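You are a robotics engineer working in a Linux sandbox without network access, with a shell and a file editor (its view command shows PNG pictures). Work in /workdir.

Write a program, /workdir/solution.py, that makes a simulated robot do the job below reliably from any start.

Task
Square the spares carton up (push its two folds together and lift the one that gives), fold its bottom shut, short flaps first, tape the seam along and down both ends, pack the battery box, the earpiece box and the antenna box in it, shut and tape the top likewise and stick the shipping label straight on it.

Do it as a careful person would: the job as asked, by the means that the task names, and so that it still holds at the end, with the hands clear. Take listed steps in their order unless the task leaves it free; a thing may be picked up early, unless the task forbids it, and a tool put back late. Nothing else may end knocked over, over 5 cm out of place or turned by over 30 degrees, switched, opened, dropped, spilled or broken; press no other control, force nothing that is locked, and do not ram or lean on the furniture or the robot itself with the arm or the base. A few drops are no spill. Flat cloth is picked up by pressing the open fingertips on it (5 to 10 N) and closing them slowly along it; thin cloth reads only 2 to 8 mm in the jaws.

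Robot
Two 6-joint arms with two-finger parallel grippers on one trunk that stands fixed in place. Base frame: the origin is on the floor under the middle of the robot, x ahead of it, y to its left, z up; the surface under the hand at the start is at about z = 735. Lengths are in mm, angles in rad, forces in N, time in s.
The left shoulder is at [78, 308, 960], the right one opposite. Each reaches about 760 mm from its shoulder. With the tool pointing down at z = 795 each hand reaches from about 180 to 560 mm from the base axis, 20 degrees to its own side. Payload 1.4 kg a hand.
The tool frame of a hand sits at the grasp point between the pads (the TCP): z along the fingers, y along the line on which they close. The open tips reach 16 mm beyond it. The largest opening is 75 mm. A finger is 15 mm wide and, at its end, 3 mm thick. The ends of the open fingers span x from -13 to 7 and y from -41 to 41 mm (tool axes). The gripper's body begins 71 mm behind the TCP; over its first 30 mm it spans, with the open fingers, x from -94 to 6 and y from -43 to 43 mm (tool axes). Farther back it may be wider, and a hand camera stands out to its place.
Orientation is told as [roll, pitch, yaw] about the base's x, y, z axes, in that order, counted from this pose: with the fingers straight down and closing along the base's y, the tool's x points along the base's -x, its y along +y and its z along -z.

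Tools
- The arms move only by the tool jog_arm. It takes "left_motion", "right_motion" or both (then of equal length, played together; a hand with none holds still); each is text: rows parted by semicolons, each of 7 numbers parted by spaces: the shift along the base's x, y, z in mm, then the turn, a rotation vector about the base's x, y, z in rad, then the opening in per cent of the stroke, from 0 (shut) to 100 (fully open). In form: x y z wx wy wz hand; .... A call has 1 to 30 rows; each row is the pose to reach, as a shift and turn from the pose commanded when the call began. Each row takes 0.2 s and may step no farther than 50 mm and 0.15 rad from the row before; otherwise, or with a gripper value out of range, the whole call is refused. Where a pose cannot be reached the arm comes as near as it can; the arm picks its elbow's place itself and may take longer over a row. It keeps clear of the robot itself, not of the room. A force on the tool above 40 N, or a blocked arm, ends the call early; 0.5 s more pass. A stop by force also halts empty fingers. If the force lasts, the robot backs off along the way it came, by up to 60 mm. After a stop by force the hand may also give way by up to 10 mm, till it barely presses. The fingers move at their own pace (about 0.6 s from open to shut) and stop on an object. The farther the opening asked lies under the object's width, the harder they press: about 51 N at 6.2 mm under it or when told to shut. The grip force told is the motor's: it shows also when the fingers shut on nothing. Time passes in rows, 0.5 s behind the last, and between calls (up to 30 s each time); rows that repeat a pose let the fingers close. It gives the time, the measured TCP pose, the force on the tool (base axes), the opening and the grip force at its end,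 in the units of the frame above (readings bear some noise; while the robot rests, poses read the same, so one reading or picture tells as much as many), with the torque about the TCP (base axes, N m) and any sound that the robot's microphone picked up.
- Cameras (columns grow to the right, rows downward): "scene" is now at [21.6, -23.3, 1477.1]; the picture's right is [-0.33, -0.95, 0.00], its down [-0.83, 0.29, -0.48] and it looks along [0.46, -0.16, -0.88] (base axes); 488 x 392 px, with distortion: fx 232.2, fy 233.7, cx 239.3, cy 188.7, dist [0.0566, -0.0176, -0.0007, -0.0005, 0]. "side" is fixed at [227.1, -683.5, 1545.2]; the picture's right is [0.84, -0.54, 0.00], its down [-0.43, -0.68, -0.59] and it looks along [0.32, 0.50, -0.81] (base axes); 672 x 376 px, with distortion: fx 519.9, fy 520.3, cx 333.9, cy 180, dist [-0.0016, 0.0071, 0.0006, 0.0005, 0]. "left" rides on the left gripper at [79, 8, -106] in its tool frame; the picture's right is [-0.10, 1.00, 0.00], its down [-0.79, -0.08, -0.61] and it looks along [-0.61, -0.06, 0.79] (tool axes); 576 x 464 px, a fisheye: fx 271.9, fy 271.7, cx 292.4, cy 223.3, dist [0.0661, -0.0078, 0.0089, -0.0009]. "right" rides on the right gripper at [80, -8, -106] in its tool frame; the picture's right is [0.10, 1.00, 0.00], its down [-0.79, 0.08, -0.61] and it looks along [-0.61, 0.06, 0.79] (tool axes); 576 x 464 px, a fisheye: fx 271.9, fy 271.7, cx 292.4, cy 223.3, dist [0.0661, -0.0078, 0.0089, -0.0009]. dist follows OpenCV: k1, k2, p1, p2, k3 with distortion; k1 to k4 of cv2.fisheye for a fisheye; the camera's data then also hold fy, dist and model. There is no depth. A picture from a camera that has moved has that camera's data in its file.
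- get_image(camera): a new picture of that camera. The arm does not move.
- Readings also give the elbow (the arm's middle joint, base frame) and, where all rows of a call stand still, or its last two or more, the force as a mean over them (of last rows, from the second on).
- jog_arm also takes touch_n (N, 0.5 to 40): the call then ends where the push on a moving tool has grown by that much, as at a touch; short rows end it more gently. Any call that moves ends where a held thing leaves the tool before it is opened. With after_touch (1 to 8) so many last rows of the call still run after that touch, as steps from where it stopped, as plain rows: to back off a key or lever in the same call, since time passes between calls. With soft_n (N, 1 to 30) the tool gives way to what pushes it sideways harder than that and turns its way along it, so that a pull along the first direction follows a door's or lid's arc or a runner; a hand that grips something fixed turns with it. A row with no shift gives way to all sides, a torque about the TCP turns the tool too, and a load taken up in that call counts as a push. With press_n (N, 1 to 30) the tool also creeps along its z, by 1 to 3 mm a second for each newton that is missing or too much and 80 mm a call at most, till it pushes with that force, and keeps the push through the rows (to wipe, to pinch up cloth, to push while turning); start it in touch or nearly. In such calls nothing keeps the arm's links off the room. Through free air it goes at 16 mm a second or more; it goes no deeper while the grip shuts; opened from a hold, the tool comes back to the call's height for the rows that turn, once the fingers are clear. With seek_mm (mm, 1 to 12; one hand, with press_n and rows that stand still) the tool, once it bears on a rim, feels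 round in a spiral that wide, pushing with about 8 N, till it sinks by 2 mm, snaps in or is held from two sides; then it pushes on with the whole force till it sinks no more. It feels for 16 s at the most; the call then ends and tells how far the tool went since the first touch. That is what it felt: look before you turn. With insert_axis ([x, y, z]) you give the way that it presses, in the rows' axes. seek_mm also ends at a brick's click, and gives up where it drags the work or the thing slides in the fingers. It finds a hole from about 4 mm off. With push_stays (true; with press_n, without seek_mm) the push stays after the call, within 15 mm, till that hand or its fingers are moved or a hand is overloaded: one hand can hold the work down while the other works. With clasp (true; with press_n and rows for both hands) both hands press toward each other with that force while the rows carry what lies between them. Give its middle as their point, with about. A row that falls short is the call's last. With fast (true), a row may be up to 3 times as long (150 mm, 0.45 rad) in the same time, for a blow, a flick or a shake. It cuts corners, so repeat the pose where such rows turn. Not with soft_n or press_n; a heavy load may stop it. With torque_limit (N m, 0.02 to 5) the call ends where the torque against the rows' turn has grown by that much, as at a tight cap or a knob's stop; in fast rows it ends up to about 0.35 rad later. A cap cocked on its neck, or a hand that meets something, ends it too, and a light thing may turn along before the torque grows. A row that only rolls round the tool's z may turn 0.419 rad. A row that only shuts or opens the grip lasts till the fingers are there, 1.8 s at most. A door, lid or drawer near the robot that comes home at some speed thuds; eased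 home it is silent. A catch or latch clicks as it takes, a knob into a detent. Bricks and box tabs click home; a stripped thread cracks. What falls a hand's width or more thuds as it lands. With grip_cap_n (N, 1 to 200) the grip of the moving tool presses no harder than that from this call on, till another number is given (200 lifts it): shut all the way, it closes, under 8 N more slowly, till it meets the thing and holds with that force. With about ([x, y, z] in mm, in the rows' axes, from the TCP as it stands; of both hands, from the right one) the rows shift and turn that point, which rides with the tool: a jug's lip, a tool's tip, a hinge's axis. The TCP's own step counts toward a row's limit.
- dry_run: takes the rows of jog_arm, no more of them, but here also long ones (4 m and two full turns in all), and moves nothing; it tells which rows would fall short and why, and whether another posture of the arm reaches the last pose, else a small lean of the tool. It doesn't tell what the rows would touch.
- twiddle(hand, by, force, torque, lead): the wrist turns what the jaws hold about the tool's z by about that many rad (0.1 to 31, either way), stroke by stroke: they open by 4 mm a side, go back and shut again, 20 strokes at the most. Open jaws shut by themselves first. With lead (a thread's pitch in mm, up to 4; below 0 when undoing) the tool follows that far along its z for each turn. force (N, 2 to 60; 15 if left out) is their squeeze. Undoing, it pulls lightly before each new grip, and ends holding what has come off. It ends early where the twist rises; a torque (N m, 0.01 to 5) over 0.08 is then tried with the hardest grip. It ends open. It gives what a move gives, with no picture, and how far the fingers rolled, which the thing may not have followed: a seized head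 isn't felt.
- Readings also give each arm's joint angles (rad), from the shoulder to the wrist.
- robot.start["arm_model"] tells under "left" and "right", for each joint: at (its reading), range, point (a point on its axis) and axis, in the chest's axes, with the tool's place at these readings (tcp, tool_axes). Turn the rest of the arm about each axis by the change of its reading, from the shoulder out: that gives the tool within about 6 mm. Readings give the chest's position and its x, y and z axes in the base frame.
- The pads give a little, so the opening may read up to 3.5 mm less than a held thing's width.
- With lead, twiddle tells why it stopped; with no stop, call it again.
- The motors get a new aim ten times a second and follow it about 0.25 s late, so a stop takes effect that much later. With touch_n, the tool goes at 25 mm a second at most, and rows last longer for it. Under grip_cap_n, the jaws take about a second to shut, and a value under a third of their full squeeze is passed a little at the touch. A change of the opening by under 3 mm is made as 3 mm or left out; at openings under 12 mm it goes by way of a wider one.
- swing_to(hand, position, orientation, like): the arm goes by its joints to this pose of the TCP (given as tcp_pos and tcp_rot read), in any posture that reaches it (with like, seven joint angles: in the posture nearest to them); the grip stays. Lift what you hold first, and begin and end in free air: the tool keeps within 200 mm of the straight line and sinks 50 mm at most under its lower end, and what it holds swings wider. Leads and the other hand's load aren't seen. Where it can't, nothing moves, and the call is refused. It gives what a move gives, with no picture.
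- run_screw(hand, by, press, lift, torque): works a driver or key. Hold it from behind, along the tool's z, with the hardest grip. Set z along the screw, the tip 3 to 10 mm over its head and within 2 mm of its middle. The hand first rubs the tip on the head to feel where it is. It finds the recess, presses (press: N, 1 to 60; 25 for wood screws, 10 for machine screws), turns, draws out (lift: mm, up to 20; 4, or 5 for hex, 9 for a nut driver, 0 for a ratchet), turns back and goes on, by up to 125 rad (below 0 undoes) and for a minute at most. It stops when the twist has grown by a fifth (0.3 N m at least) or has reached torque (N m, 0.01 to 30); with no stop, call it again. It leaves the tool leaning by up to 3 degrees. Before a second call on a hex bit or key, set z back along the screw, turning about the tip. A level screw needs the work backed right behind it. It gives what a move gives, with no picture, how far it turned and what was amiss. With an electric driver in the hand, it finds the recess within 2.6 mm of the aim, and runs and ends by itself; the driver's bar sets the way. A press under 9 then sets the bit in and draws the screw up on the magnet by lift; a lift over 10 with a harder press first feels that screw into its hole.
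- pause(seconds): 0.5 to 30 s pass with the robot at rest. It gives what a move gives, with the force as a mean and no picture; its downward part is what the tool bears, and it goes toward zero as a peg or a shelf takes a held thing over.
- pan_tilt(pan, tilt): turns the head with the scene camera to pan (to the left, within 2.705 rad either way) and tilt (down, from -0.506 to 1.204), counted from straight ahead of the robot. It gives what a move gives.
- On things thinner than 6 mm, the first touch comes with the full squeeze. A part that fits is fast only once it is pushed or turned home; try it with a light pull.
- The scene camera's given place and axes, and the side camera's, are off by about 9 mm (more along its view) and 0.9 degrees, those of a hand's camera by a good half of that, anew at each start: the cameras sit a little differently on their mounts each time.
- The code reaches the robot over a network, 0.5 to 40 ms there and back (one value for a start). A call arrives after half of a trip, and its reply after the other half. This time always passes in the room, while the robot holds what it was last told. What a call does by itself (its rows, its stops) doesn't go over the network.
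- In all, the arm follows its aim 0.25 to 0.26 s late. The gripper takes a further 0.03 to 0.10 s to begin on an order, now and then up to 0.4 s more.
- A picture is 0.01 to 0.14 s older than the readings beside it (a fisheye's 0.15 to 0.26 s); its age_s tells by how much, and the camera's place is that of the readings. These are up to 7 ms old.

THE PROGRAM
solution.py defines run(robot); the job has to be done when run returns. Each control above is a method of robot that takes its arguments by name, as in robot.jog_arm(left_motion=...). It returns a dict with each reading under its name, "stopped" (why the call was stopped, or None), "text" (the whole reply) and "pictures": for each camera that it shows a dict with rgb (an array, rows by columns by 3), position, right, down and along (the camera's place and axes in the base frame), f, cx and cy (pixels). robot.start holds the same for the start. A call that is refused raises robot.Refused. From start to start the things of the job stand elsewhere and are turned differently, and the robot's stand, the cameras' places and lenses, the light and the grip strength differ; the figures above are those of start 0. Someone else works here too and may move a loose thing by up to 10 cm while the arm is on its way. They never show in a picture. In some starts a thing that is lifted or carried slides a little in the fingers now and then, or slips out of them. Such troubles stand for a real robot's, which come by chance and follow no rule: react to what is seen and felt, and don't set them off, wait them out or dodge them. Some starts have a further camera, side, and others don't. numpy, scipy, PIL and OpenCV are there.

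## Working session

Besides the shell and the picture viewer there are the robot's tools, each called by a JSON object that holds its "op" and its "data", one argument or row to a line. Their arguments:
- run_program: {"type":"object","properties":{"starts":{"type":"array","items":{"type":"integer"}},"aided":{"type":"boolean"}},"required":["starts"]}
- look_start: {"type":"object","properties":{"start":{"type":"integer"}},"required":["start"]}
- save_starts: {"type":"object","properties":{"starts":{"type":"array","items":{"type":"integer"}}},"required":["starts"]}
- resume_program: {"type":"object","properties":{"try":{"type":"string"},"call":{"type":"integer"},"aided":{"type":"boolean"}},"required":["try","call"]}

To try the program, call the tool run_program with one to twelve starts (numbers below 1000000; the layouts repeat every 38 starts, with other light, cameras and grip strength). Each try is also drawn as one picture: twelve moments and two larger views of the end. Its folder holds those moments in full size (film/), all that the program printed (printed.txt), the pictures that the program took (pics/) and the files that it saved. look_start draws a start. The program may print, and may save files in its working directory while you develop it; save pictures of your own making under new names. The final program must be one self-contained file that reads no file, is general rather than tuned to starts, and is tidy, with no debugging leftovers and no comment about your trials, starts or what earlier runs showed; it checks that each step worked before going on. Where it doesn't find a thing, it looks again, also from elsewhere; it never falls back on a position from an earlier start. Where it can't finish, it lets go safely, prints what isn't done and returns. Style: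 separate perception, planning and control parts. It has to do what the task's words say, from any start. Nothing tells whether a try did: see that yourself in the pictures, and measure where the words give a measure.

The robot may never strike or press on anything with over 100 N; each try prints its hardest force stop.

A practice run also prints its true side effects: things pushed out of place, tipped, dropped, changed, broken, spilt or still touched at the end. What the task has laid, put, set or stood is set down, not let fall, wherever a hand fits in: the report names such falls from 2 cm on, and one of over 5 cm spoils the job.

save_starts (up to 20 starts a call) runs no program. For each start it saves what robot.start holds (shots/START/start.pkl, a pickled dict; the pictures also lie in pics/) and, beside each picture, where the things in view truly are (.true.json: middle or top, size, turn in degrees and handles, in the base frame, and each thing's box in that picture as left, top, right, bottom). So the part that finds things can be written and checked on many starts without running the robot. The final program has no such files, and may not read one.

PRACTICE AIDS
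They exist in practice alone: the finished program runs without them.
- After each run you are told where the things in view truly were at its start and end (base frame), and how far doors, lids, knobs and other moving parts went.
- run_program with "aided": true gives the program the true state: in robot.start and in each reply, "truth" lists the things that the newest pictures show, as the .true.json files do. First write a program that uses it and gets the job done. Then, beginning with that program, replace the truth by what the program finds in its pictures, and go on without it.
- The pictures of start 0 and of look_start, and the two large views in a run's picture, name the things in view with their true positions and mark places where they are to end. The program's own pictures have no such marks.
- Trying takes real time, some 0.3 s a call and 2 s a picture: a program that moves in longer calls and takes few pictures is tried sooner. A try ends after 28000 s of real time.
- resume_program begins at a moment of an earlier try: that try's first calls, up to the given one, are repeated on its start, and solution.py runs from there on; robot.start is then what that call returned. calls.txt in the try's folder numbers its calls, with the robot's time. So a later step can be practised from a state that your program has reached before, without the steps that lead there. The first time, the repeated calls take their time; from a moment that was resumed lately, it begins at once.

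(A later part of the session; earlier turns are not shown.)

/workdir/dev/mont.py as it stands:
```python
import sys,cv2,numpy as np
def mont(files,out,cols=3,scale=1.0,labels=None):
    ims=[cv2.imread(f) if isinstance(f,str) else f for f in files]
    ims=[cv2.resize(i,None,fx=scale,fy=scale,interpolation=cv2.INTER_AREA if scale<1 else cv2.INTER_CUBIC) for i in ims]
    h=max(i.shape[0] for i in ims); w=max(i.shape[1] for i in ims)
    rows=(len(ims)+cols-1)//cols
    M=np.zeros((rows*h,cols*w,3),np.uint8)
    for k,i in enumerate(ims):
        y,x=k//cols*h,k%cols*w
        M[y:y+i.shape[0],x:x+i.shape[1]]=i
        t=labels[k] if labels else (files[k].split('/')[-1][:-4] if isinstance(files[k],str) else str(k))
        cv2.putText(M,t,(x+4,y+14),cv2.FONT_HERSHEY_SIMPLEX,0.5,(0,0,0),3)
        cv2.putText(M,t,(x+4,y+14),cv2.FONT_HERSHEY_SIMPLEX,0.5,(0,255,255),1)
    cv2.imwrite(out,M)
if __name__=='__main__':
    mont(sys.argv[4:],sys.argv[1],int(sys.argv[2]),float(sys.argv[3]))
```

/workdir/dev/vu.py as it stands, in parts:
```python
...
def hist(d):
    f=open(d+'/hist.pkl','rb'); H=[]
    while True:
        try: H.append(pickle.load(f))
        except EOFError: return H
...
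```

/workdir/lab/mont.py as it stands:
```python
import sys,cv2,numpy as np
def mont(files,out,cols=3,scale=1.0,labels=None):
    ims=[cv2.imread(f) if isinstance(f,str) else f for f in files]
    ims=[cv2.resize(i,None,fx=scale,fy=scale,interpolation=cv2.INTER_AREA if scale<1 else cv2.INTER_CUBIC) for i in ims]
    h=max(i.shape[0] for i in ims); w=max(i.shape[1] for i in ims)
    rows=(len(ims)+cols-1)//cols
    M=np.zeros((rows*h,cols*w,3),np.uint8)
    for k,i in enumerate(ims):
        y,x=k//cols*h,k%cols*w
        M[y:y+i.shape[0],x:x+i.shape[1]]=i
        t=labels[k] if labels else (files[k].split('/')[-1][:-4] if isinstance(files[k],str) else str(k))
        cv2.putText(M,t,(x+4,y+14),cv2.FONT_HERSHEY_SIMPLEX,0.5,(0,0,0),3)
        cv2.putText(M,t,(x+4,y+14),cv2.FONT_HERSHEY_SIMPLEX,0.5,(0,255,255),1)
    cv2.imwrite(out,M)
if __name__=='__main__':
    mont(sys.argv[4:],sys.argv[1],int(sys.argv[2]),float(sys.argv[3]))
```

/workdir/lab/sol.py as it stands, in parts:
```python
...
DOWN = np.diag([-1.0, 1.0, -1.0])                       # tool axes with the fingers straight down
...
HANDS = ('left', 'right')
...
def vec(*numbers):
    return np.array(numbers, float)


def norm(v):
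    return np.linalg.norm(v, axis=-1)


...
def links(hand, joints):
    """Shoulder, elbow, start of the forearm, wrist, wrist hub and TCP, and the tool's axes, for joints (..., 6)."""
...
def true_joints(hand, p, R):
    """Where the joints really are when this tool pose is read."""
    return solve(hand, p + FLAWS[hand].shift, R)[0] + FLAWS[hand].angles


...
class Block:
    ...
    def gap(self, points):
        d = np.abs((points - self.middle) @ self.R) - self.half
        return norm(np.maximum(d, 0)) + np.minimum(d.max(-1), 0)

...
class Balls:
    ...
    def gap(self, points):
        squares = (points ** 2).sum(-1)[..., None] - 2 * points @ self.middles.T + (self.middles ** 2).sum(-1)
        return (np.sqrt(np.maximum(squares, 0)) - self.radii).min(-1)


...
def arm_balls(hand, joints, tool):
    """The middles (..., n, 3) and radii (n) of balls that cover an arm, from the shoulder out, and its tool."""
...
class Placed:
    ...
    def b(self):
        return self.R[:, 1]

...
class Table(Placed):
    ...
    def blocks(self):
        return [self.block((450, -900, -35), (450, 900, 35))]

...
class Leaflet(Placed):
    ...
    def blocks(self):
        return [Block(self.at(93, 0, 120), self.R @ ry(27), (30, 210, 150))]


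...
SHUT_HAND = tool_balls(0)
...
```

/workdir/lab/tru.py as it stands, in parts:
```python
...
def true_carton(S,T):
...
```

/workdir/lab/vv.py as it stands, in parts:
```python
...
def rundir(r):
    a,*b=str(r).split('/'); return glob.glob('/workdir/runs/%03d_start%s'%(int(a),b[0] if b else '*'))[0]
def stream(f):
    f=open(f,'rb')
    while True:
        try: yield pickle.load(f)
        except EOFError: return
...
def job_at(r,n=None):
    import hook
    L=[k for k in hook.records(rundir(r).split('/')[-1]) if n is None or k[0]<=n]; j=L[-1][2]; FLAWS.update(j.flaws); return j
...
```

```bash
cd /workdir && sed -n 480,720p src/planning.py; sed -n 296,320p src/job.py; cat src/things.py
```

```text
LAYING = (  # the fingertips along the carton and above its rim, and the hand's tilt
    (-30, 110, 72), (-30, 65, 72), (-33, 50, 72), (-37, 35, 70), (-40, 22, 66), (LABEL_GRIP, 12, 62),
    (LABEL_GRIP, 16, 62), (-62, 21, 62), (-120, 36, 62))


def labelling_ways(feeder, carton, obstacles):
    """The ways through PEELING and LAYING for one hold on the label, with the jaws closing up and down."""
    ways = []
    for tilt, askew, roll in product((70, 75, 80), (0, -12, 12, -24, 24, -36, 36), (90, -90)):
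        along, up, change = np.transpose(PEELING)
        tips = feeder.world(np.c_[along, 0 * along, FEEDER_TOP - TABLE + up])[None]
        R = feeder.R @ attitude(tilt + change, askew, roll)
        peeling = tip_way('left', tips, R, tool_balls(30), obstacles + [carton.body()])
        along, up, tilts = np.transpose(LAYING)
        tips = carton.world(np.c_[along, 0 * along + LABEL_LANE, up])[None]
        laying = tip_way('left', tips, carton.R @ attitude(tilts, askew, roll), SHUT_HAND, obstacles + feeder.blocks())
        liking = min(peeling.score, laying.score, 0.5) - abs(askew) / 200 - (tilt - 70) / 100 + 0.01 * (roll > 0)
        ways.append((liking, peeling, laying))
    return max(ways, key=lambda way: way[0])[1:]


# ======================================================================================================================
# Planning: where on the table each step is done
# ======================================================================================================================

ENOUGH = 0.45


def choose(candidates, scores):
    """The first candidate whose scores are all good enough, or else the one whose worst score is best."""
    best, best_score = None, -np.inf
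    for candidate in candidates:
        score = ENOUGH
        for part in scores(candidate):
            score = min(score, part)
            if score <= best_score:
                break
        else:
            best, best_score = candidate, score
            if score >= ENOUGH:
                break
    return best


def around(thing, xs, ys, yaws, weight=5.0):
    """The thing with these shifts and turns, the least changed first."""
    changes = sorted(product(xs, ys, yaws), key=lambda change: norm(vec(*change) * vec(1, 1, weight)))
    return [replace(thing, x=thing.x + x, y=thing.y + y, yaw=thing.yaw + yaw) for x, y, yaw in changes]


def room(things, blocks):
    """The least gap between these things and the blocks."""
    points = np.concatenate([outline(thing.faces()) for thing in things])
    return min((block.gap(points).min() for block in blocks), default=999.0)


def swept(*stops):
    return [a.toward(b, share) for a, b in zip(stops, stops[1:]) for share in (0.25, 0.5, 0.75, 1)]


class Layout:
    """The spots for the steps, chosen for the arms' reach and for the things that must stay where they are."""

    def __init__(self, table, fixed, gun, flat):
        self.table, self.fixed, self.home, self.start = table, fixed, gun, flat
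        self.back = choose(around(gun, (0, -12, -24), (0, 8, 16), (0, -6, -12, -18), 2), self.back_scores)
        shifts = range(-60, 181, 20), range(-20, 221, 20)
        near = around(Gun(table.x + 170, table.y - 890, 42), *shifts, (-9, -5, 0, 8))
        self.ready = choose(near, self.ready_scores)
        self.aside = choose([self.ready] + around(replace(near[0], yaw=15), *shifts, (-15, 0, 15)), self.aside_scores)
        self.early = fixed + self.aside.blocks()        # what stands about while the carton lies
        usual = Tube(450, min(-110, table.y - 440), -90)
        near = around(usual, range(-45, 121, 15), range(-100, 101, 20), (-10, -5, 0, 10))
        self.flat = choose([flat] * (abs(flat.yaw + 90) < 12) + near, self.flat_scores)
        self.stop = self.next_stop(flat)
        self.fixed = self.early + self.ready.blocks()
        aside = np.clip(table.y - 300, -75, 0)          # where the boxes have little room, the work moves right
        shifts, turns = (range(-40, 121, 20), range(-120, 61, 15)), (-10, -5, 0, 5)
        self.standing = choose(around(Carton(450, -120 + 0.7 * aside, -57), *shifts, turns), self.standing_scores)
        usual = Carton(430, -115, -60, RIM_UPRIGHT)
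        self.packing = choose(around(usual, *shifts, (-12, -6, 0, 6, 12)), self.packing_scores)
        self.rolling, self.taping = Carton(460, -120 + 0.7 * aside, -56).shut(), {}
        for rim in (RIM_BOTTOM_UP, RIM_UPRIGHT):
            usual = Carton(490, -145 + 0.5 * aside, -41, rim)
            near = around(usual, range(-80, 41, 20), range(-100, 61, 20), range(-20, 11, 5))
            self.taping[rim] = choose(near, self.taping_scores)
        self.rolling = choose(around(self.rolling, *shifts, turns), self.rolling_scores)

    @property
    def obstacles(self):
        return self.fixed + self.table.blocks()

    def back_scores(self, gun):
        yield gun_moving_way(gun, gun, self.obstacles).score + 0.15

    def gun_scores(self, gun):
        yield (self.table.inside(gun.at(*Gun.BALANCE)) - 70) / 60
        yield room([self.home.toward(gun, share) for share in (0.5, 1)], self.fixed) / 40
        yield gun_moving_way(gun, gun, self.obstacles).score + 0.1
        yield gun_moving_way(self.back, gun, self.obstacles).score + 0.35

    def ready_scores(self, gun):
        yield gun_way(gun, self.obstacles).score + 0.05
        yield from self.gun_scores(gun)

    def aside_scores(self, gun):
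        yield room([gun], self.start.blocks()) / 40
        yield from self.gun_scores(gun)

    def flat_scores(self, tube):
        yield (self.table.inside(np.array([tube.at(-150), tube.at(320)])).min() - 50) / 60
        yield room([tube, replace(tube, angle=135)], self.early) / 40
        yield from (way.score for way in squaring_ways(tube, self.early + self.table.blocks()))
        standing = Carton(max(450, self.table.x + 90), min(-120, tube.y + 30), -57)
        yield tipping_way(tube.shifted((-15, 14)), standing, self.early + self.table.blocks()).score + 0.15

    def carton_scores(self, carton):
        yield (self.table.inside(carton.origin) - 55) / 70
        yield room([carton], self.fixed) / 50

    def short_flap_scores(self, carton):
        yield short_folding_way(replace(carton, right=85), 'left', self.obstacles).score + 0.15
        yield short_folding_way(carton, 'right', self.obstacles).score + 0.15

    def standing_scores(self, carton):
        yield from self.carton_scores(carton)
        yield from self.short_flap_scores(carton)
        yield tipping_way(self.flat, carton, self.obstacles).score + 0.2
        yield towing_way(carton, carton, self.obstacles).score

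    def taping_scores(self, carton):
        yield from self.carton_scores(carton)
        yield room([carton], self.home.blocks()) / 50
        yield from (way.score + 0.1 for way in taping_ways(carton, self.obstacles))
        yield towing_way(carton, carton, self.obstacles).score + 0.1
        yield from (long_folding_way(carton, side, self.obstacles).score + 0.15 for side in LONG_FLAPS)

    def packing_scores(self, carton):
        yield from self.carton_scores(carton)
        yield (self.table.inside(carton.at(HALF_LONG, -165)) + 10) / 60
        yield packing_way(carton, self.obstacles).score + 0.1
        yield from self.short_flap_scores(carton)
        blocks = rolling_blocks(Carton(0, 0, 0).put(carton), carton)[5::3]
        yield room(blocks, self.fixed) / 50
        yield from (clasping_way(hand, blocks, self.obstacles).score + 0.2 for hand in HANDS)

    def rolling_scores(self, carton):
        yield from self.carton_scores(carton)
        blocks = rolling_blocks(carton, self.packing)[:6]
        yield room(blocks, self.fixed) / 50
        yield from (clasping_way(hand, blocks[::2], self.obstacles).score + 0.2 for hand in HANDS)
        ways = shut_dragging_ways(self.taping[RIM_BOTTOM_UP], carton, self.obstacles)
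        yield from (way.score + 0.2 for way in ways.values())

    def suits(self, flat):
        """Whether the flat carton lies near enough to its spot."""
        return flat.near(self.flat, 10, 4) or flat.near(self.flat, 20, 6) and min(self.flat_scores(flat)) > 0.25

    def next_stop(self, flat):
        """Where to drag the flat carton next: to its spot, or half way if it would turn far or brush something."""
        def scores(stop):
            yield (self.table.inside(stop.at(Tube.WALL / 2)) - 60) / 60
            yield (room(swept(flat, stop, self.flat), self.early) + 10) / 40

        if abs(wrapped(flat.yaw - self.flat.yaw)) < 45 and room(swept(flat, self.flat), self.early) > 0:
            return self.flat
        return choose(around(flat.toward(self.flat, 0.5), range(-120, 41, 20), range(-60, 91, 30), [0]), scores)

    def keep_out(self, flat):
        """The room that the carton and the left fingers take up low over the table, all through the job."""
        spots = [self.standing, self.taping[RIM_BOTTOM_UP], self.rolling, self.packing, self.taping[RIM_UPRIGHT]]
        cartons = [carton.body() for carton in [self.standing] + swept(*spots)]
        tubes = [tube.blocks()[0] for tube in swept(self.start, self.stop, self.flat)]
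        flat, extra = (flat, 0) if self.suits(flat) else (self.flat, 6)
        leaning = [flat.block((-50, 0, 20), (100, Tube.HALF_DEEP, 20))]
        fingers = [squaring_ways(flat, self.obstacles)[0].balls(SHUT_HAND, extra),
                   self.packing.block((-135, 45, -80), (20, 40, 20))]
        return cartons + tubes + leaning + fingers + rolling_blocks(self.rolling, self.packing)[::2]


def box_gaps(box, shifts, obstacles):
    """The least gap between the box and the obstacles, for each shift of the box."""
    rim = outline(box.faces()[5:], 5)
    points = np.r_[rim, rim - box.size[2] * EZ] + shifts[..., None, :]
    return np.min([obstacle.gap(points).min(-1) for obstacle in obstacles], 0)


def parking_places(box, keep_out, obstacles, table):
    """The best shifts of a box, with their costs: out of the way, on the table, within reach and not far."""
    shifts = grid(range(-360, 301, 15), range(-120, 301, 15), [0]).T
    shifts = shifts[(table.inside(box.origin + shifts) > 30) | ~shifts.any(-1)]
    grasp = ease('left', *box_grasps(box, shifts), tool_balls(100), lowered(obstacles, 14)).reshape(-1, 2).max(-1)
    passing = box_gaps(box, shifts[:, None] * np.linspace(0.15, 1, 6)[:, None], obstacles).min(-1)
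    moved, gaps = shifts.any(-1), box_gaps(box, shifts, keep_out)
    lacks = (np.maximum(14 + 14 * moved - gaps, 0) + 5 * np.maximum(10 - gaps, 0)
             + 100 * np.maximum(0.25 + 0.2 * moved - grasp, 0)
             + moved * (np.maximum(8 - passing, 0) + 0.3 * np.maximum(55 - table.inside(box.origin + shifts), 0)))
    costs = norm(shifts) + 100 * moved + 20 * lacks
    best = np.argsort(costs)[:90]
    return shifts[best], costs[best]


def parking_moves(boxes, keep_out, obstacles, table):
    """The boxes that have to be dragged aside, each with its goal, in an order that keeps them off one another."""
    shifts, costs = zip(*(parking_places(box, keep_out, obstacles, table) for box in boxes))
    shares = np.linspace(0.15, 1, 6)[:, None]

    def spread(values, *axes):
        return np.expand_dims(values.T if axes[0] > axes[-1] else values, tuple(set(range(len(boxes))) - set(axes)))

    def hindrance(i, j):
        """For box i moving before box j."""
        first = box_gaps(boxes[i], shifts[i][:, None] * shares, boxes[j].blocks()).min(-1)
        second = box_gaps(boxes[j], shifts[j][:, None] * shares - shifts[i][:, None, None], boxes[i].blocks())
        wanted = 24 + 10 * (shifts[i].any(-1)[:, None] | shifts[j].any(-1))
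        lacks = np.maximum(8 - first, 0)[:, None] + np.maximum(8 - second.min(-1), 0) + np.maximum(wanted - second[..., -1], 0)
        return spread(20 * lacks, i, j)

    numbers = range(len(boxes))
    hindrances = {pair: hindrance(*pair) for pair in permutations(numbers, 2)}
    alone = sum(spread(costs[i], i) for i in numbers)
    totals = {order: alone + sum(hindrances[pair] for pair in combinations(order, 2)) for order in permutations(numbers)}
    order = min(totals, key=lambda order: totals[order].min())
    picks = np.unravel_index(totals[order].argmin(), alone.shape)
    return [(boxes[i], boxes[i].shifted(shifts[i][picks[i]])) for i in order if shifts[i][picks[i]].any()]
        arms.travel('left', way.aim(0, 70))
        arms.go(step=15, left=[way.aim(1)] + [Aim(grip=25)] * 3)
        self.things['carton'] = spot
        arms.go(left=[Aim(*between((way.p[1], way.R[1]), (way.p[2], way.R[2]), share), grip)
                      for share, grip in ((0.25, 18), (0.5, 12), (0.75, 6), (1, 0), (1, 0), (1, 0))])
        self.check_pinch()
        arms.go(step=12, turn=0.05, left=[way.aim(i, push=row[4] * EZ) for i, row in enumerate(TIPPING[1:], 3)])
        arms.go(step=15, left=[Aim(grip=grip, push=ZERO) for grip in (8, 16, 24, 32, 40)] + [way.aim(-1)])

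    # Folding flaps ----------------------------------------------------------------------------------------------------

    def fold_shut(self, folding_spot):
        carton = self.see_standing()
        taping_spot = self.layout.taping[carton.rim]
        standing = [side for side in SHORT_FLAPS if getattr(carton, side) < 66 or side in self.springy]
        if standing and carton.back < 30:
            way = short_folding_way(carton, standing[0], self.around('right', 'carton'))
            if way.score < 0.2 and not carton.near(folding_spot, 15, 4):
                self.tow(folding_spot)
            else:
                self.fold_short_flap(standing[0])
        elif carton.back < 30 and not carton.near(taping_spot, 20, 5):
            self.tow(taping_spot)
        else:
            return self.fold_long_flaps()
from geometry import *

# ======================================================================================================================
# The things of the job
# ======================================================================================================================

TABLE = 735.0
HALF_LONG, HALF_WIDE, FLAP = 123.5, 88.5, 85.0          # the carton's outside
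RIM_BOTTOM_UP, RIM_UPRIGHT = 920.0, 836.0               # height of the upper flaps' creases
SIDES = {'left': -EX, 'right': EX, 'front': -EY, 'back': EY}
SHORT_FLAPS, LONG_FLAPS = ('right', 'left'), ('back', 'front')
BOX_SIZES = {'battery box': (90, 52, 28), 'earpiece box': (70, 50, 32), 'antenna box': (120, 34, 26)}
LABEL_LONG, LABEL_WIDE, FEEDER_TOP = 114.0, 76.0, 810.0


def sheet(corner, one_way, other_way):
    return np.array([corner, corner + one_way, corner + one_way + other_way, corner + other_way])


@dataclass(frozen=True)
class Placed:
    """A thing's place on the table. Its own axes are a (along it), b (across it) and z."""
    x: float
    y: float
    yaw: float

    @property
    def xy(self):
        return vec(self.x, self.y)

    @property
    def R(self):
        return rz(self.yaw)

    @property
    def a(self):
        return self.R[:, 0]

    @property
    def b(self):
        return self.R[:, 1]

    @property
    def origin(self):
        return vec(self.x, self.y, TABLE)

    def at(self, along, across=0.0, up=0.0):
        return self.world(vec(along, across, up))

    def world(self, points):
        return self.origin + points @ self.R.T

    def local(self, points):
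        return (points - self.origin) @ self.R

    def put(self, spot):
        return replace(self, x=spot.x, y=spot.y, yaw=spot.yaw)

    def shifted(self, shift):
        return replace(self, x=self.x + shift[0], y=self.y + shift[1])

    def toward(self, spot, share):
        x, y = self.xy + (spot.xy - self.xy) * share
        return replace(self, x=x, y=y, yaw=self.yaw + wrapped(spot.yaw - self.yaw) * share)

    def near(self, spot, distance, angle):
        return norm(self.xy - spot.xy) < distance and abs(wrapped(self.yaw - spot.yaw)) < angle

    def block(self, middle, half):
        return Block(self.at(*middle), self.R, half)

    def faces(self):
        return np.concatenate([block.faces() for block in self.blocks()])


@dataclass(frozen=True)
class Table(Placed):
    """The table, placed by its front left corner."""

    def faces(self):
        return self.world(sheet(ZERO, 300 * EX, -800 * EY))[None]

    def blocks(self):
        return [self.block((450, -900, -35), (450, 900, 35))]

    def inside(self, points):
        """How far points lie from the front and left edges."""
        local = self.local(points)
        return np.minimum(local[..., 0], -local[..., 1])


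@dataclass(frozen=True)
class Leaflet(Placed):
    """The leaflet, placed by the middle of its foot; it leans back along a."""

    def faces(self):
        return self.world(sheet(-210 * EY, 420 * EY, vec(67, 0, 132)))[None]

    def blocks(self):
        return [Block(self.at(93, 0, 120), self.R @ ry(27), (30, 210, 150))]


@dataclass(frozen=True)
class Feeder(Placed):
    """The label feeder, placed by the middle of the label that it offers at its end toward -a."""

    def blocks(self):
        return [self.block((26, 0, 37.5), (59, 60, 37.5))]


@dataclass(frozen=True)
class Label(Placed):
    z: float = FEEDER_TOP

    def faces(self):
        corner = vec(-LABEL_LONG / 2, -LABEL_WIDE / 2, self.z - TABLE)
        return self.world(sheet(corner, LABEL_LONG * EX, LABEL_WIDE * EY))[None]

    def blocks(self):
        return [self.block((0, 0, self.z - TABLE), (LABEL_LONG / 2, LABEL_WIDE / 2, 1))]


@dataclass(frozen=True)
class Box(Placed):
    name: str = ''
    floor: float = TABLE

    @property
    def size(self):
        return vec(*BOX_SIZES[self.name])

    def blocks(self):
        return [self.block((0, 0, self.floor - TABLE + self.size[2] / 2), self.size / 2)]


@dataclass(frozen=True)
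class Gun(Placed):
    """The tape gun, lying on its side; a points from the handle to the roller and b to the roll and the blade."""
    MIDDLE = 29.0
    ROLL, ROLLER, HANDLE = vec(31, 7.5, 0), vec(140, -49.5, 0), vec(-93, -17, 0)
    GRIP, BALANCE, WEIGHT = vec(-54, -17, -4), vec(33, -5, 0), 4.4
    BALLS = vec((31, 7.5, 0, 58), (140, -49.5, 15, 14), (140, -49.5, -15, 14), (120, -35, 15, 18), (120, -35, -15, 18),
                (92, -25, 0, 30), (-90, -17, 0, 18), (-115, -17, 0, 18), (-140, -17, 0, 18))

    @property
    def origin(self):
        return vec(self.x, self.y, TABLE + self.MIDDLE)

    def blocks(self):
        return [self.block(self.HANDLE, (60, 11, 16)), self.block(self.ROLL, (50, 50, self.MIDDLE)),
                self.block((112, -35, 0), (42, 28, self.MIDDLE))]

    def faces(self):
        """The handle and the roll."""
        rim = self.ROLL + 24 * EZ + 55 * rz(np.arange(14) * 30.0)[:, :, 0]
        top = [[self.ROLL + 24 * EZ, *rim[i:i + 3]] for i in range(0, 12, 2)]
        side = [sheet(rim[i], rim[i + 1] - rim[i], -48 * EZ) for i in range(12)]
        return np.concatenate([self.blocks()[0].faces(), self.world(np.array(top + side))])


@dataclass(frozen=True)
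class Tube(Placed):
    """The carton as it lies, placed by the middle of the long wall on the table; its top flaps point along b.

    Its short walls lean toward a and rise by the angle: that is 2 when it is flat and 90 when it is square.
    """
    angle: float = 2.0
    HALF_FLOOR, WALL, HALF_DEEP = 120.0, 170.0, 136.0

    def section(self):
        """The corners of its outside, from the fold at -a round by the table."""
        rise = vec(cos(self.angle), 0, sin(self.angle)) * self.WALL + vec(0, 0, 7)
        foot = vec(self.HALF_FLOOR + 3 * sin(self.angle), 0, 0)
        return np.array([-foot, foot, foot + rise, -foot + rise])

    def faces(self):
        corners = self.section() - self.HALF_DEEP * EY
        sides = np.roll(corners, -1, 0) - corners
        return self.world(np.array([sheet(c, side, 2 * self.HALF_DEEP * EY) for c, side in zip(corners, sides)]))

    def blocks(self):
        low, high = self.section().min(0), self.section().max(0)
        return [self.block((low + high) / 2, (high - low) / 2 + self.HALF_DEEP * EY)]


@dataclass(frozen=True)
class Carton(Placed):
    """The carton as it stands, placed by the middle of its rim, with the angles of its upper flaps.

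    A flap stands up at 0 and lies flat at 90. The skew turns the short walls out of square.
    """
    rim: float = RIM_BOTTOM_UP
    skew: float = 0.0
    left: float = 0.0
    right: float = 0.0
    front: float = 0.0
    back: float = 0.0

    @property
    def origin(self):
        return vec(self.x, self.y, self.rim)

    @property
    def play(self):
        """About how far it may be out of square: a taped bottom or folded flaps hold it."""
        return 4.0 if self.rim == RIM_BOTTOM_UP and self.left + self.right < 120 else 0.5

    def crease(self, side):
        """The middle of a flap's crease, axes there (outward, along it, up), and its half length."""
        short = side in SHORT_FLAPS
        outward = self.R @ rz(self.skew * short) @ SIDES[side]
        reach = self.R @ rz(self.skew * (not short)) @ SIDES[side] * ((HALF_LONG if short else HALF_WIDE) - 2)
        middle = self.origin + reach + (-2 if short else 2) * EZ
        return middle, frame(EZ, outward), HALF_WIDE if short else HALF_LONG

    def wall(self, side):
        middle, R, half = self.crease(side)
        height = middle[2] - TABLE
        return Block(middle - height / 2 * EZ, R, (2, half, height / 2))

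    def flap(self, side):
        middle, R, half = self.crease(side)
        R = R @ ry(-getattr(self, side))
        return Block(middle + R[:, 2] * FLAP / 2, R, (2, half - 4, FLAP / 2))

    def blocks(self, without=()):
        return [part(side) for side in SIDES if side not in without for part in (self.wall, self.flap)]

    def body(self):
        """The carton up to its rim, as one block."""
        height = self.rim + 4 - TABLE
        return self.block((0, 0, 4 - height / 2), (HALF_LONG, HALF_WIDE, height / 2))

    def faces(self):
        return np.array([block.faces()[1] for block in self.blocks()] + [self.body().faces()[4]])

    def shut(self):
        return replace(self, left=90, right=90, front=90, back=90)
```

```bash
cd /workdir; cat lab/vv.py; ls runs/095_start5/ runs/095_start5/film; ls runs/095_start5/pics | tail -32 | head -12
```

```text
orts at 84.
"""viewing runs"""
import sys,glob,json,pickle,os,io
sys.path.insert(0,'/workdir/lab')
import sol as S
from sol import *
from tru import *
from mont import mont
np.set_printoptions(precision=1,suppress=True,linewidth=200)
def rundir(r):
    a,*b=str(r).split('/'); return glob.glob('/workdir/runs/%03d_start%s'%(int(a),b[0] if b else '*'))[0]
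def stream(f):
    f=open(f,'rb')
    while True:
        try: yield pickle.load(f)
        except EOFError: return
def eyes(r):
    d=rundir(r); out={}
    if os.path.exists(d+'/eye.pkl'):
        fs=sorted((f for f in glob.glob(d+'/pics/*.png') if '/000_' not in f),key=lambda f:int(f.split('/')[-1].split('_')[0]))
        L=list(stream(d+'/eye.pkl'))
        for e,f in zip(L[::-1],fs[::-1]): e['file']=f[:-3]; e['id']='%s:%d'%(r,e['n']); out[e['n']]=e
        out=dict(sorted(out.items()))
    return out
def data_of(e):
    f=e['file']; j=dict(e.get('data') or json.load(open(f+'json'))); FLAWS.update(e.get('flaws',{})); j['rgb']=cv2.imread(f+'png')[...,::-1].copy(); return j
def pic(e,mount='own'): return Picture(data_of(e),e['arms'],e['mount'] if isinstance(mount,str) else mount)
def tr(e,name): return true_thing(S,e['truth'],name)
def draw(P,things=(),scale=2,box=None,points=(),paint=None):
    im=P.rgb.astype(np.uint8)[...,::-1] if paint is None else np.dstack([(255*np.clip(paint,0,1)).astype(np.uint8)]*3)
    im=cv2.resize(im,None,fx=scale,fy=scale,interpolation=cv2.INTER_CUBIC)
    dot=lambda p,c,r=4:cv2.circle(im,tuple((((p+.5)*scale-.5)*4).round().astype(int).tolist()),r,c,-1,cv2.LINE_AA,2)
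    for t in things:
        if t is None or isinstance(t,str): continue
        F=t.faces(); (f,c,s),ac,ol=P.edges(F,7.); px=P.camera.project(F[f,c]*(1-s)+F[f,(c+1)%4]*s)
        for p,o in zip(px,ol): dot(p,(0,255,0) if o else (255,255,0))
    for p in points: dot(P.camera.project(np.array(p)),(255,0,255),6)
    if box is not None:
        if len(box)==2:
            c=P.camera.project(np.array(box[0])); r=box[1]; box=(c[0]-r,c[1]-r,c[0]+r,c[1]+r)
        x0,y0,x1,y1=[int(max(v,0)*scale) for v in box]; im=im[y0:y1,x0:x1]
    return im
def shot(i,cam='scene'):
    st=pickle.load(open(f'/workdir/shots/{i}/start.pkl','rb')); return st['pictures'][cam],st
if __name__=='__main__':
    E=eyes(sys.argv[1]); ns=[int(x) for x in sys.argv[4:]]
    mont([draw(pic(E[n]),[t for k,t in E[n]['things'].items()],float(sys.argv[3])) for n in ns],'/tmp/v.png',int(sys.argv[2]),1,['%d %s'%(n,E[n]['who']) for n in ns])
def arms_of(st):
    A=Arms.__new__(Arms); A.state=st; A.loads=dict.fromkeys(HANDS,Load()); return A.balls(HANDS,13)
def shot_truth(i,cam='scene'): return {t['name']:t for t in json.load(open(glob.glob(f'/workdir/shots/{i}/pics/*{cam}.true.json')[0]))['things']}
def job_at(r,n=None):
    import hook
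    L=[k for k in hook.records(rundir(r).split('/')[-1]) if n is None or k[0]<=n]; j=L[-1][2]; FLAWS.update(j.flaws); return j
def all_eyes(first=0):
    for d in sorted(glob.glob('/workdir/runs/*/eye.pkl')):
        r=d.split('/')[-2]
        if int(r[:3])>=first: yield from eyes('%d/%s'%(int(r[:3]),r.split('start')[1])).values()
runs/095_start5/:
calls.txt
eye.pkl
film
film.png
hist.pkl
keep.pkl
log.txt
pics
printed.txt
solution.py

runs/095_start5/film:
00_0s.png
01_55s.png
02_92s.png
03_124s.png
04_171s.png
05_264s.png
06_306s.png
07_331s.png
08_340s.png
09_349s.png
10_357s.png
11_367s.png
222_scene.json
222_scene.png
226_scene.json
226_scene.png
228_scene.json
228_scene.png
230_scene.json
230_scene.png
234_scene.json
234_scene.png
236_scene.json
236_scene.png
```

```bash
cd /workdir; cat lab/hook.py lab/extras.py lab/tips.py lab/ed.py; cat lab/laycache.py lab/laytest.py
```

```text
import pickle,os,sys,time,traceback,glob,io,numpy as np
import sol as S
from tru import *
np.set_printoptions(precision=1,suppress=True,linewidth=200)
_f=None
def log(*a):
    global _f
    if _f is None: _f=open('log.txt','a')
    print(*a,file=_f,flush=True)
KNOWN=('stops so far','stopped','text','t','truth','pictures','chest position','chest axes','head pan, tilt')
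def caller():
    f=sys._getframe(2); names=[]
    while f:
        if type(f.f_locals.get('self')).__name__ in('Job','Taping') and f.f_code.co_name not in('repeat','<lambda>'): names.append(f.f_code.co_name)
        f=f.f_back
    return '<'.join(names[:2])
class Spy:
    def __init__(s,robot):
        s._r=robot; s.start=robot.start; s.Refused=robot.Refused; s.n=0; s.T={}; s.all={}; s.hist=open('hist.pkl','ab'); s.said=''; s.job=None; s.t=0; s.heard=''
        s._t(robot.start)
    def _t(s,r):
        if r.get('truth'): s.T={t['name']:t for t in r['truth']}; s.all.update(s.T)
    def __getattr__(s,name):
        f=getattr(s._r,name)
        def g(**kw):
            s.n+=1; who=caller()
            try: r=f(**kw)
            except s.Refused as e:
                log('#%d %s REFUSED %s'%(s.n,name,e)); raise
            s._t(r); s.t=r.get('t',s.t)
            pickle.dump((s.n,name,kw,{k:v for k,v in r.items() if k not in('pictures','text')},who),s.hist); s.hist.flush()
            if name=='get_image': log('#%d'%s.n,who,'pic',kw['camera']); return r
            if name=='pan_tilt': return r
            hs=[h for h in S.HANDS if h+'_motion' in kw or kw.get('hand')==h]
            ex={k:v for k,v in r.items() if k not in KNOWN and not any(k==h+x for h in S.HANDS for x in('_tcp_pos','_tcp_rot','_wrist_force','_torque','_width','_grip_force','_joint angles','_elbow','_mean force'," joints allow a turn about the tool's z of"))}
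            now=show(true_carton(S,s.T)) if s.T else ''
            log('#%d t%.0f'%(s.n,s.t),who,name if name!='jog_arm' else '',*['%s%s F%s w%.1f'%(h[0].upper(),np.array(r[h+'_tcp_pos']).round().astype(int),np.array(r[h+'_wrist_force']).round().astype(int),r[h+'_width']) for h in hs],'STOP '+str(r['stopped']) if r.get('stopped') else '',ex or '','| '+now if now!=s.said else '')
            s.said=now
            return r
        return g
class P(pickle.Pickler):
    def persistent_id(s,o): return 'robot' if isinstance(o,Spy) else None
def records(run,robot=None):
    class U(pickle.Unpickler):
        def persistent_load(s,k): return robot
    f=open('/workdir/runs/'+run+'/keep.pkl','rb')
    while True:
        try: yield U(f).load()
        except EOFError: return
S.Job0=S.Job
class Stop(BaseException): pass
def run(robot,resume=None,upto=99,extra=None,fallback=True,fine=None,turns=999):
    spy=Spy(robot); first=0; t0=time.time()
    if resume:
        n,first,job=[k for k in records(resume[0],spy) if k[0]==resume[1]][-1]; spy.n=n
        S.FLAWS.update(getattr(job,'flaws',{}))
        for k,v in dict(springy=set(),heard_tape=False).items(): vars(job).setdefault(k,v)
        if 'left_tcp_pos' in robot.start: job.arms.state=robot.start
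    else: job=S.Job(spy)
    spy.job=job; eyes=open('eye.pkl','ab')
    said=[]
    def say(*a):
        log('!!',*a); said.append(a[0][:40])
        if len(said)<4: print('#%d'%spy.n,' '.join(a)[:90])
        if said[-3:]==[said[-1]]*3: raise Stop
    S.print=say
    find,picture,hand_picture=S.Eyes.find,S.Eyes.picture,S.Eyes.hand_picture
    def find2(s,name,*a,**k):
        try: t=find(s,name,*a,**k)
        except S.Failed:
            t=true_thing(S,spy.all,name)
            if not fallback or t is None or isinstance(t,str): raise
            if isinstance(t,S.Carton): t=S.replace(t,skew=0,**{f:getattr(s.arms.things[name],f,0) for f in S.SIDES if getattr(t,f)==-99})
            s.arms.things[name]=t; log('!! FALLBACK',name)
        log('   SEE',name,show(t),'| true',show(true_thing(S,spy.T,name))); return t
    def keep(f,cam):
        def g(s,*a,**k):
            p=f(s,*a,**k); pickle.dump(dict(n=spy.n,cam=cam or a[0],who=caller(),arms=p.arms,mount=s.mounts.get(cam or a[0]),flaws=dict(S.FLAWS),data={k:v for k,v in p.data.items() if k!='rgb'},things=dict(s.arms.things),truth=spy.T,
               state={k:v for k,v in s.arms.state.items() if k not in('pictures','text','truth')},grasp=job.grasp),eyes); eyes.flush(); return p
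        return g
    S.Eyes.find,S.Eyes.picture,S.Eyes.hand_picture=find2,keep(picture,'scene'),keep(hand_picture,None)
    import extras; extras.patch(S,spy,job,log)
    if fine: extras.fine(S,spy,log,*fine)
    count=[0]
    if extra: return getattr(extras,extra)(S,spy,job,log)
    plan=job.plan; keepf=open('keep.pkl','ab')
    def wrap(i,what,step):
        def g():
            count[0]+=1
            if i>upto or count[0]>turns: raise Stop
            job.flaws=dict(S.FLAWS); P(keepf).dump((spy.n,i,job)); keepf.flush()
            log('== %d %s @%d t%.0f cpu%.0f real%.0f'%(i,what,spy.n,spy.t,time.process_time(),time.time()-t0)); return step()
        return g
    steps=[(what,wrap(i,what,step),turns) for i,(what,step,turns) in enumerate(plan())][first:]
    S.Job.plan=lambda s:steps
    class J:
        def __new__(c,r): return job
    S.Job=J
    job.__class__=S.Job0; S.Job0.__qualname__='Job0'
    try: S.run(spy)
    except Stop: pass
    except Exception: log(traceback.format_exc()); print(traceback.format_exc()[-700:])
    if robot.__class__.__name__!='Fake': robot.pan_tilt(pan=2.6,tilt=0)
    log('== END @%d t%.0f cpu%.0f real%.0f'%(spy.n,spy.t,time.process_time(),time.time()-t0))
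from tru import *
PICS=False
def patch(S,spy,job,log):
    fr=S.find_roller
    def find_roller(picture,expected,axes):
        seen=fr(picture,expected,axes); K=true_carton(S,spy.T)
        if isinstance(K,S.Carton): log('   ROLLER read',K.local(expected),'seen',None if seen is None else K.local(seen),'true',*(gun_pose(S,spy.T,K) or []))
        return seen
    S.find_roller=find_roller
    ts=S.taped_share
    def ts2(*a):
        r=ts(*a); log('   TAPED',a[2],r); return r
    S.taped_share=ts2
    ins=S.is_inside
    def ins2(P,K,name):
        r=ins(P,K,name); t=spy.T.get(name); l=t and K.local(np.array(t['centre'])); true=bool(t and (abs(l[:2])<[115,85]).all())
        log('   INSIDE' if r==true else '!! INSIDE WRONG',name,r,l,t and (round(S.wrapped(t['yaw']-K.yaw,180)),t['tilt'])); return true if spy.T else r
    S.is_inside=ins2
    fit=S.fit_arm
    def fit2(h,views,flat):
        r=fit(h,views,flat)
        if r: log('   FLAW',h,len(views),np.degrees(r[0].angles),r[0].shift,r[1][0])
        return r
    S.fit_arm=fit2
    move=S.Taping.move
    def move2(s,*a,**k):
        r=move(s,*a,**k)
        if PICS: job.eyes.picture()
        K=true_carton(S,spy.T); g=gun_pose(S,spy.T,K if isinstance(K,S.Carton) else s.carton)
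        log('      aim',np.array(a[-1]),'read',s.roller().round(),'F',(s.arms.force('right')@s.carton.R).round(),'true',*([x.round() for x in g] if g else []),r); return r
    S.Taping.move=move2
def fine(S,spy,log,who,cam=None):
    """split the go calls of a Job method into one call an aim"""
    import sys
    go=S.Arms.go
    def go2(s,step=25.0,turn=0.1,rise=4.0,cap=None,**hands):
        if sys._getframe(1).f_code.co_name not in who: return go(s,step,turn,rise,cap,**hands)
        ways={h:[w] if isinstance(w,S.Aim) else list(w) for h,w in hands.items()}
        for i in range(max(map(len,ways.values()))):
            go(s,step,turn,rise,cap,**{h:w[min(i,len(w)-1)] for h,w in ways.items()})
            if cam: spy.job.eyes.picture() if cam=='scene' else spy.job.eyes.hand_picture(cam)
    S.Arms.go=go2
def calib(S,spy,job,log):
    """survey, then touches on the flat carton"""
    job.survey(); A=job.arms; flat=job.carton
    for h in S.HANDS:
        out=[]; sg=S.TOWARD_MIDDLE[h]
        for tilt,hd,roll in((0,0,0),(20,0,90*sg),(35,-85*sg,0),(40,0,0),(55,-30*sg,0),(55,-50*sg,80*sg),(30,-40*sg,-90*sg)):
            R=S.attitude(tilt,hd,roll)
            for l in (0,60,120,-60):
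                tip=flat.at(85-sg*(130-l),-30*(l!=0),10)
                if S.way_through(h,[S.tip_aim(tip+35*S.EZ,R),S.tip_aim(tip,R)],S.SHUT_HAND,S.lowered(job.around(h,'carton'),8)).score>0.1: break
            else: continue
            try:
                A.loads[h]=S.FINGERTIPS; A.travel(h,S.tip_aim(tip+35*S.EZ,R,0)); A.go(step=10,**{h:[S.tip_aim(tip,R),S.Aim(push=-5*S.EZ),S.Aim()]})
                p,R0=A.reading(h); out.append('t%d %.0f(%.0f)'%(tilt,A.point(h)[2]-735,(p+16*R0[:,2])[2]-735))
                A.go(**{h:S.tip_aim(tip+35*S.EZ,R,0,S.ZERO)})
            except S.Failed as e: log(e)
        print(h[0],*out); A.rest([h])
def ends(S,spy,job,log):
    K=job.see_carton((job.carton.shut(),{}))
    for h,sg in(('right',1),('left',-1)):
        w=S.looking_way(h,K.at(sg*124,0,-25),sg*K.a,job.around(h)); log(w.score)
        job.arms.travel(h,w.aim(0,100)); job.eyes.hand_picture(h); job.arms.rest([h])
"""tips.py RUN from to [who]: calibrated fingertips and tool tilt/heading, model force"""
import sys; sys.path.insert(0,'/workdir/lab')
from vv import *
def tips(run,a,b,w=''):
  job_at(run,max(a,70))
  for n,name,kw,r,who in stream(rundir(run)+'/hist.pkl'):
    if name=='jog_arm' and a<=n<=b and who.startswith(w):
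      o=[]
      for h in HANDS:
        if h+'_motion' in kw:
          R=Rotation.from_euler('xyz',r[h+'_tcp_rot']).as_matrix()@DOWN; p,R=tool_pose(h,true_joints(h,vec(*r[h+'_tcp_pos']),R)); p=p+16*R[:,2]
          o.append('%s%s t%.0f h%.0f n%s F%s'%(h[0],p.round().astype(int),np.degrees(np.arccos(-R[2,2])),heading(R[:,2]),-R[2,:2].round(1),np.round(r[h+'_wrist_force']).astype(int)))
      print(n,who.split('<')[0],' '.join(' '.join(o).split()).replace('[ ','['))
if __name__=='__main__': tips(sys.argv[1],int(sys.argv[2]),int(sys.argv[3]),*sys.argv[4:])
def sub(f,*pairs):
    p='/workdir/src/'+f+'.py' if '/' not in f else f; s=open(p).read()
    for a,b in zip(pairs[::2],pairs[1::2]):
        assert s.count(a)==1,(s.count(a),a); s=s.replace(a,b)
    open(p,'w').write(s)
def cut(f,a,b,new):
    p='/workdir/src/'+f+'.py' if '/' not in f else f; s=open(p).read()
    assert s.count(a)==1,(s.count(a),a); i=s.index(a); j=s.index(b,i+1) if b else len(s); open(p,'w').write(s[:i]+new+s[j:])
from lays import *
import pickle,multiprocessing as mp
def one(i):
    l=L[i]; return S.Layout(l['table'],l['leaflet'].blocks()+l['feeder'].blocks(),l['gun'],l['flat'])
L=get()
if __name__=='__main__': pickle.dump(mp.Pool(2).map(one,range(38)),open('/workdir/tmp/lay.pkl','wb'))
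else: Y=pickle.load(open('/workdir/tmp/lay.pkl','rb'))
import sys,time; sys.path.insert(0,'/workdir/lab')
from lays import *
L=get(); ch=S.choose; got=[]
def choose(c,f):
    b=ch(c,f); v=list(f(b)); got.append('%s%d:%.2f'%(f.__name__[:4],np.argmin(v),min(v)) if min(v)<0.35 else ''); return b
S.choose=choose
for i in [int(a) for a in sys.argv[1:]] or range(38):
  l=L[i]; t=time.time(); got.clear(); Y=S.Layout(l['table'],l['leaflet'].blocks()+l['feeder'].blocks(),l['gun'],l['flat'])
  print(i,'%.0fs'%(time.time()-t),'%d %d'%(l['table'].x,l['table'].y),'2spots' if Y.aside!=Y.ready else '',*filter(None,got),flush=True)
```

```bash
cd /workdir && export OMP_NUM_THREADS=1 PYTHONPATH=$PYTHONPATH:lab:tmp && cat > tmp/a.py <<'E'
from vv import *
names=['u1','u2','u3','elb','f0','f1','f2','f3','wrist','h200','h150','h92a','h92b','cam','cam2']+['fi']*8
def J(r,h): return np.array(r[h+'_joint angles'])
for run,ns in (('95/5',(163,165,166)),('95/0',(290,)),('95/3',(198,)),('95/18',(335,336))):
  job_at(run,ns[0])
  for n,name,kw,r,who in stream(rundir(run)+'/hist.pkl'):
    if n in ns:
      B={}
      for h in HANDS:
        R=Rotation.from_euler('xyz',r[h+'_tcp_rot']).as_matrix()@DOWN; q=true_joints(h,vec(*r[h+'_tcp_pos']),R); B[h]=arm_balls(h,q,SHUT_HAND)
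        if n==166: print(h,q,J(r,h),r[h+'_elbow']); print(np.array(links(h,q)[:6]))
      G=norm(B['left'][0][:,None]-B['right'][0])-B['left'][1][:,None]-B['right'][1]
      o=np.dstack(np.unravel_index(np.argsort(G.ravel())[:3],G.shape))[0]
      K=true_carton(S,{t['name']:t for t in r['truth']})
      g=np.array([b.gap(B['right'][0])-B['right'][1] for b in replace(K,left=0,back=0,front=0).blocks()])[:,:15]
      i,j=np.unravel_index(g.argmin(),g.shape)
      print(run,n,[(names[a],names[b],round(G[a,b])) for a,b in o],'carton',i,names[j],round(g.min()))
E
python3 tmp/a.py
```

```text
95/5 163 [('h92a', 'u2', 415), ('fi', 'u1', 417), ('h92a', 'u1', 417)] carton 5 h92a 248
95/5 165 [('h92a', 'h200', 76), ('fi', 'h200', 97), ('h92a', 'h150', 101)] carton 5 cam 50
left [-0.6  0.3  0.2  0.2  0.3  0.2] [ 0.6  0.2  0.   1.7  0.2  1.2 -0.3] [130.9, 254.0, 1215.8]
[[  89.4  292.1  957.1]
 [ 145.6  255.5 1212.5]
 [ 195.3  223.2 1245.7]
 [ 353.2  120.4 1164.6]
 [ 403.1   87.9 1120.7]
 [ 467.3   -4.6  990.7]]
right [0.6 0.3 0.2 0.6 1.2 1.1] [0.6 0.4 0.  1.7 0.7 2.7 1.2] [154.9, -242.0, 1207.9]
[[  82.4 -283.4  964.1]
 [ 157.  -236.4 1212.9]
 [ 209.3 -203.5 1241.5]
 [ 362.8 -106.8 1146. ]
 [ 389.8  -89.8 1079.2]
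 [ 486.3 -190.8  978.7]]
95/5 166 [('h92a', 'h200', 37), ('fi', 'h200', 46), ('h92b', 'h200', 48)] carton 5 h92b 39
95/0 290 [('h92a', 'h200', 33), ('fi', 'h200', 46), ('h92b', 'h200', 48)] carton 5 h92b 34
95/3 198 [('h92a', 'h200', 40), ('fi', 'h200', 47), ('h92b', 'h200', 49)] carton 5 h92b 32
95/18 335 [('h92a', 'h200', 77), ('fi', 'h200', 99), ('h92a', 'h150', 101)] carton 5 cam 48
95/18 336 [('h92a', 'h200', 36), ('fi', 'h200', 44), ('h92b', 'h200', 45)] carton 5 h92b 35
```

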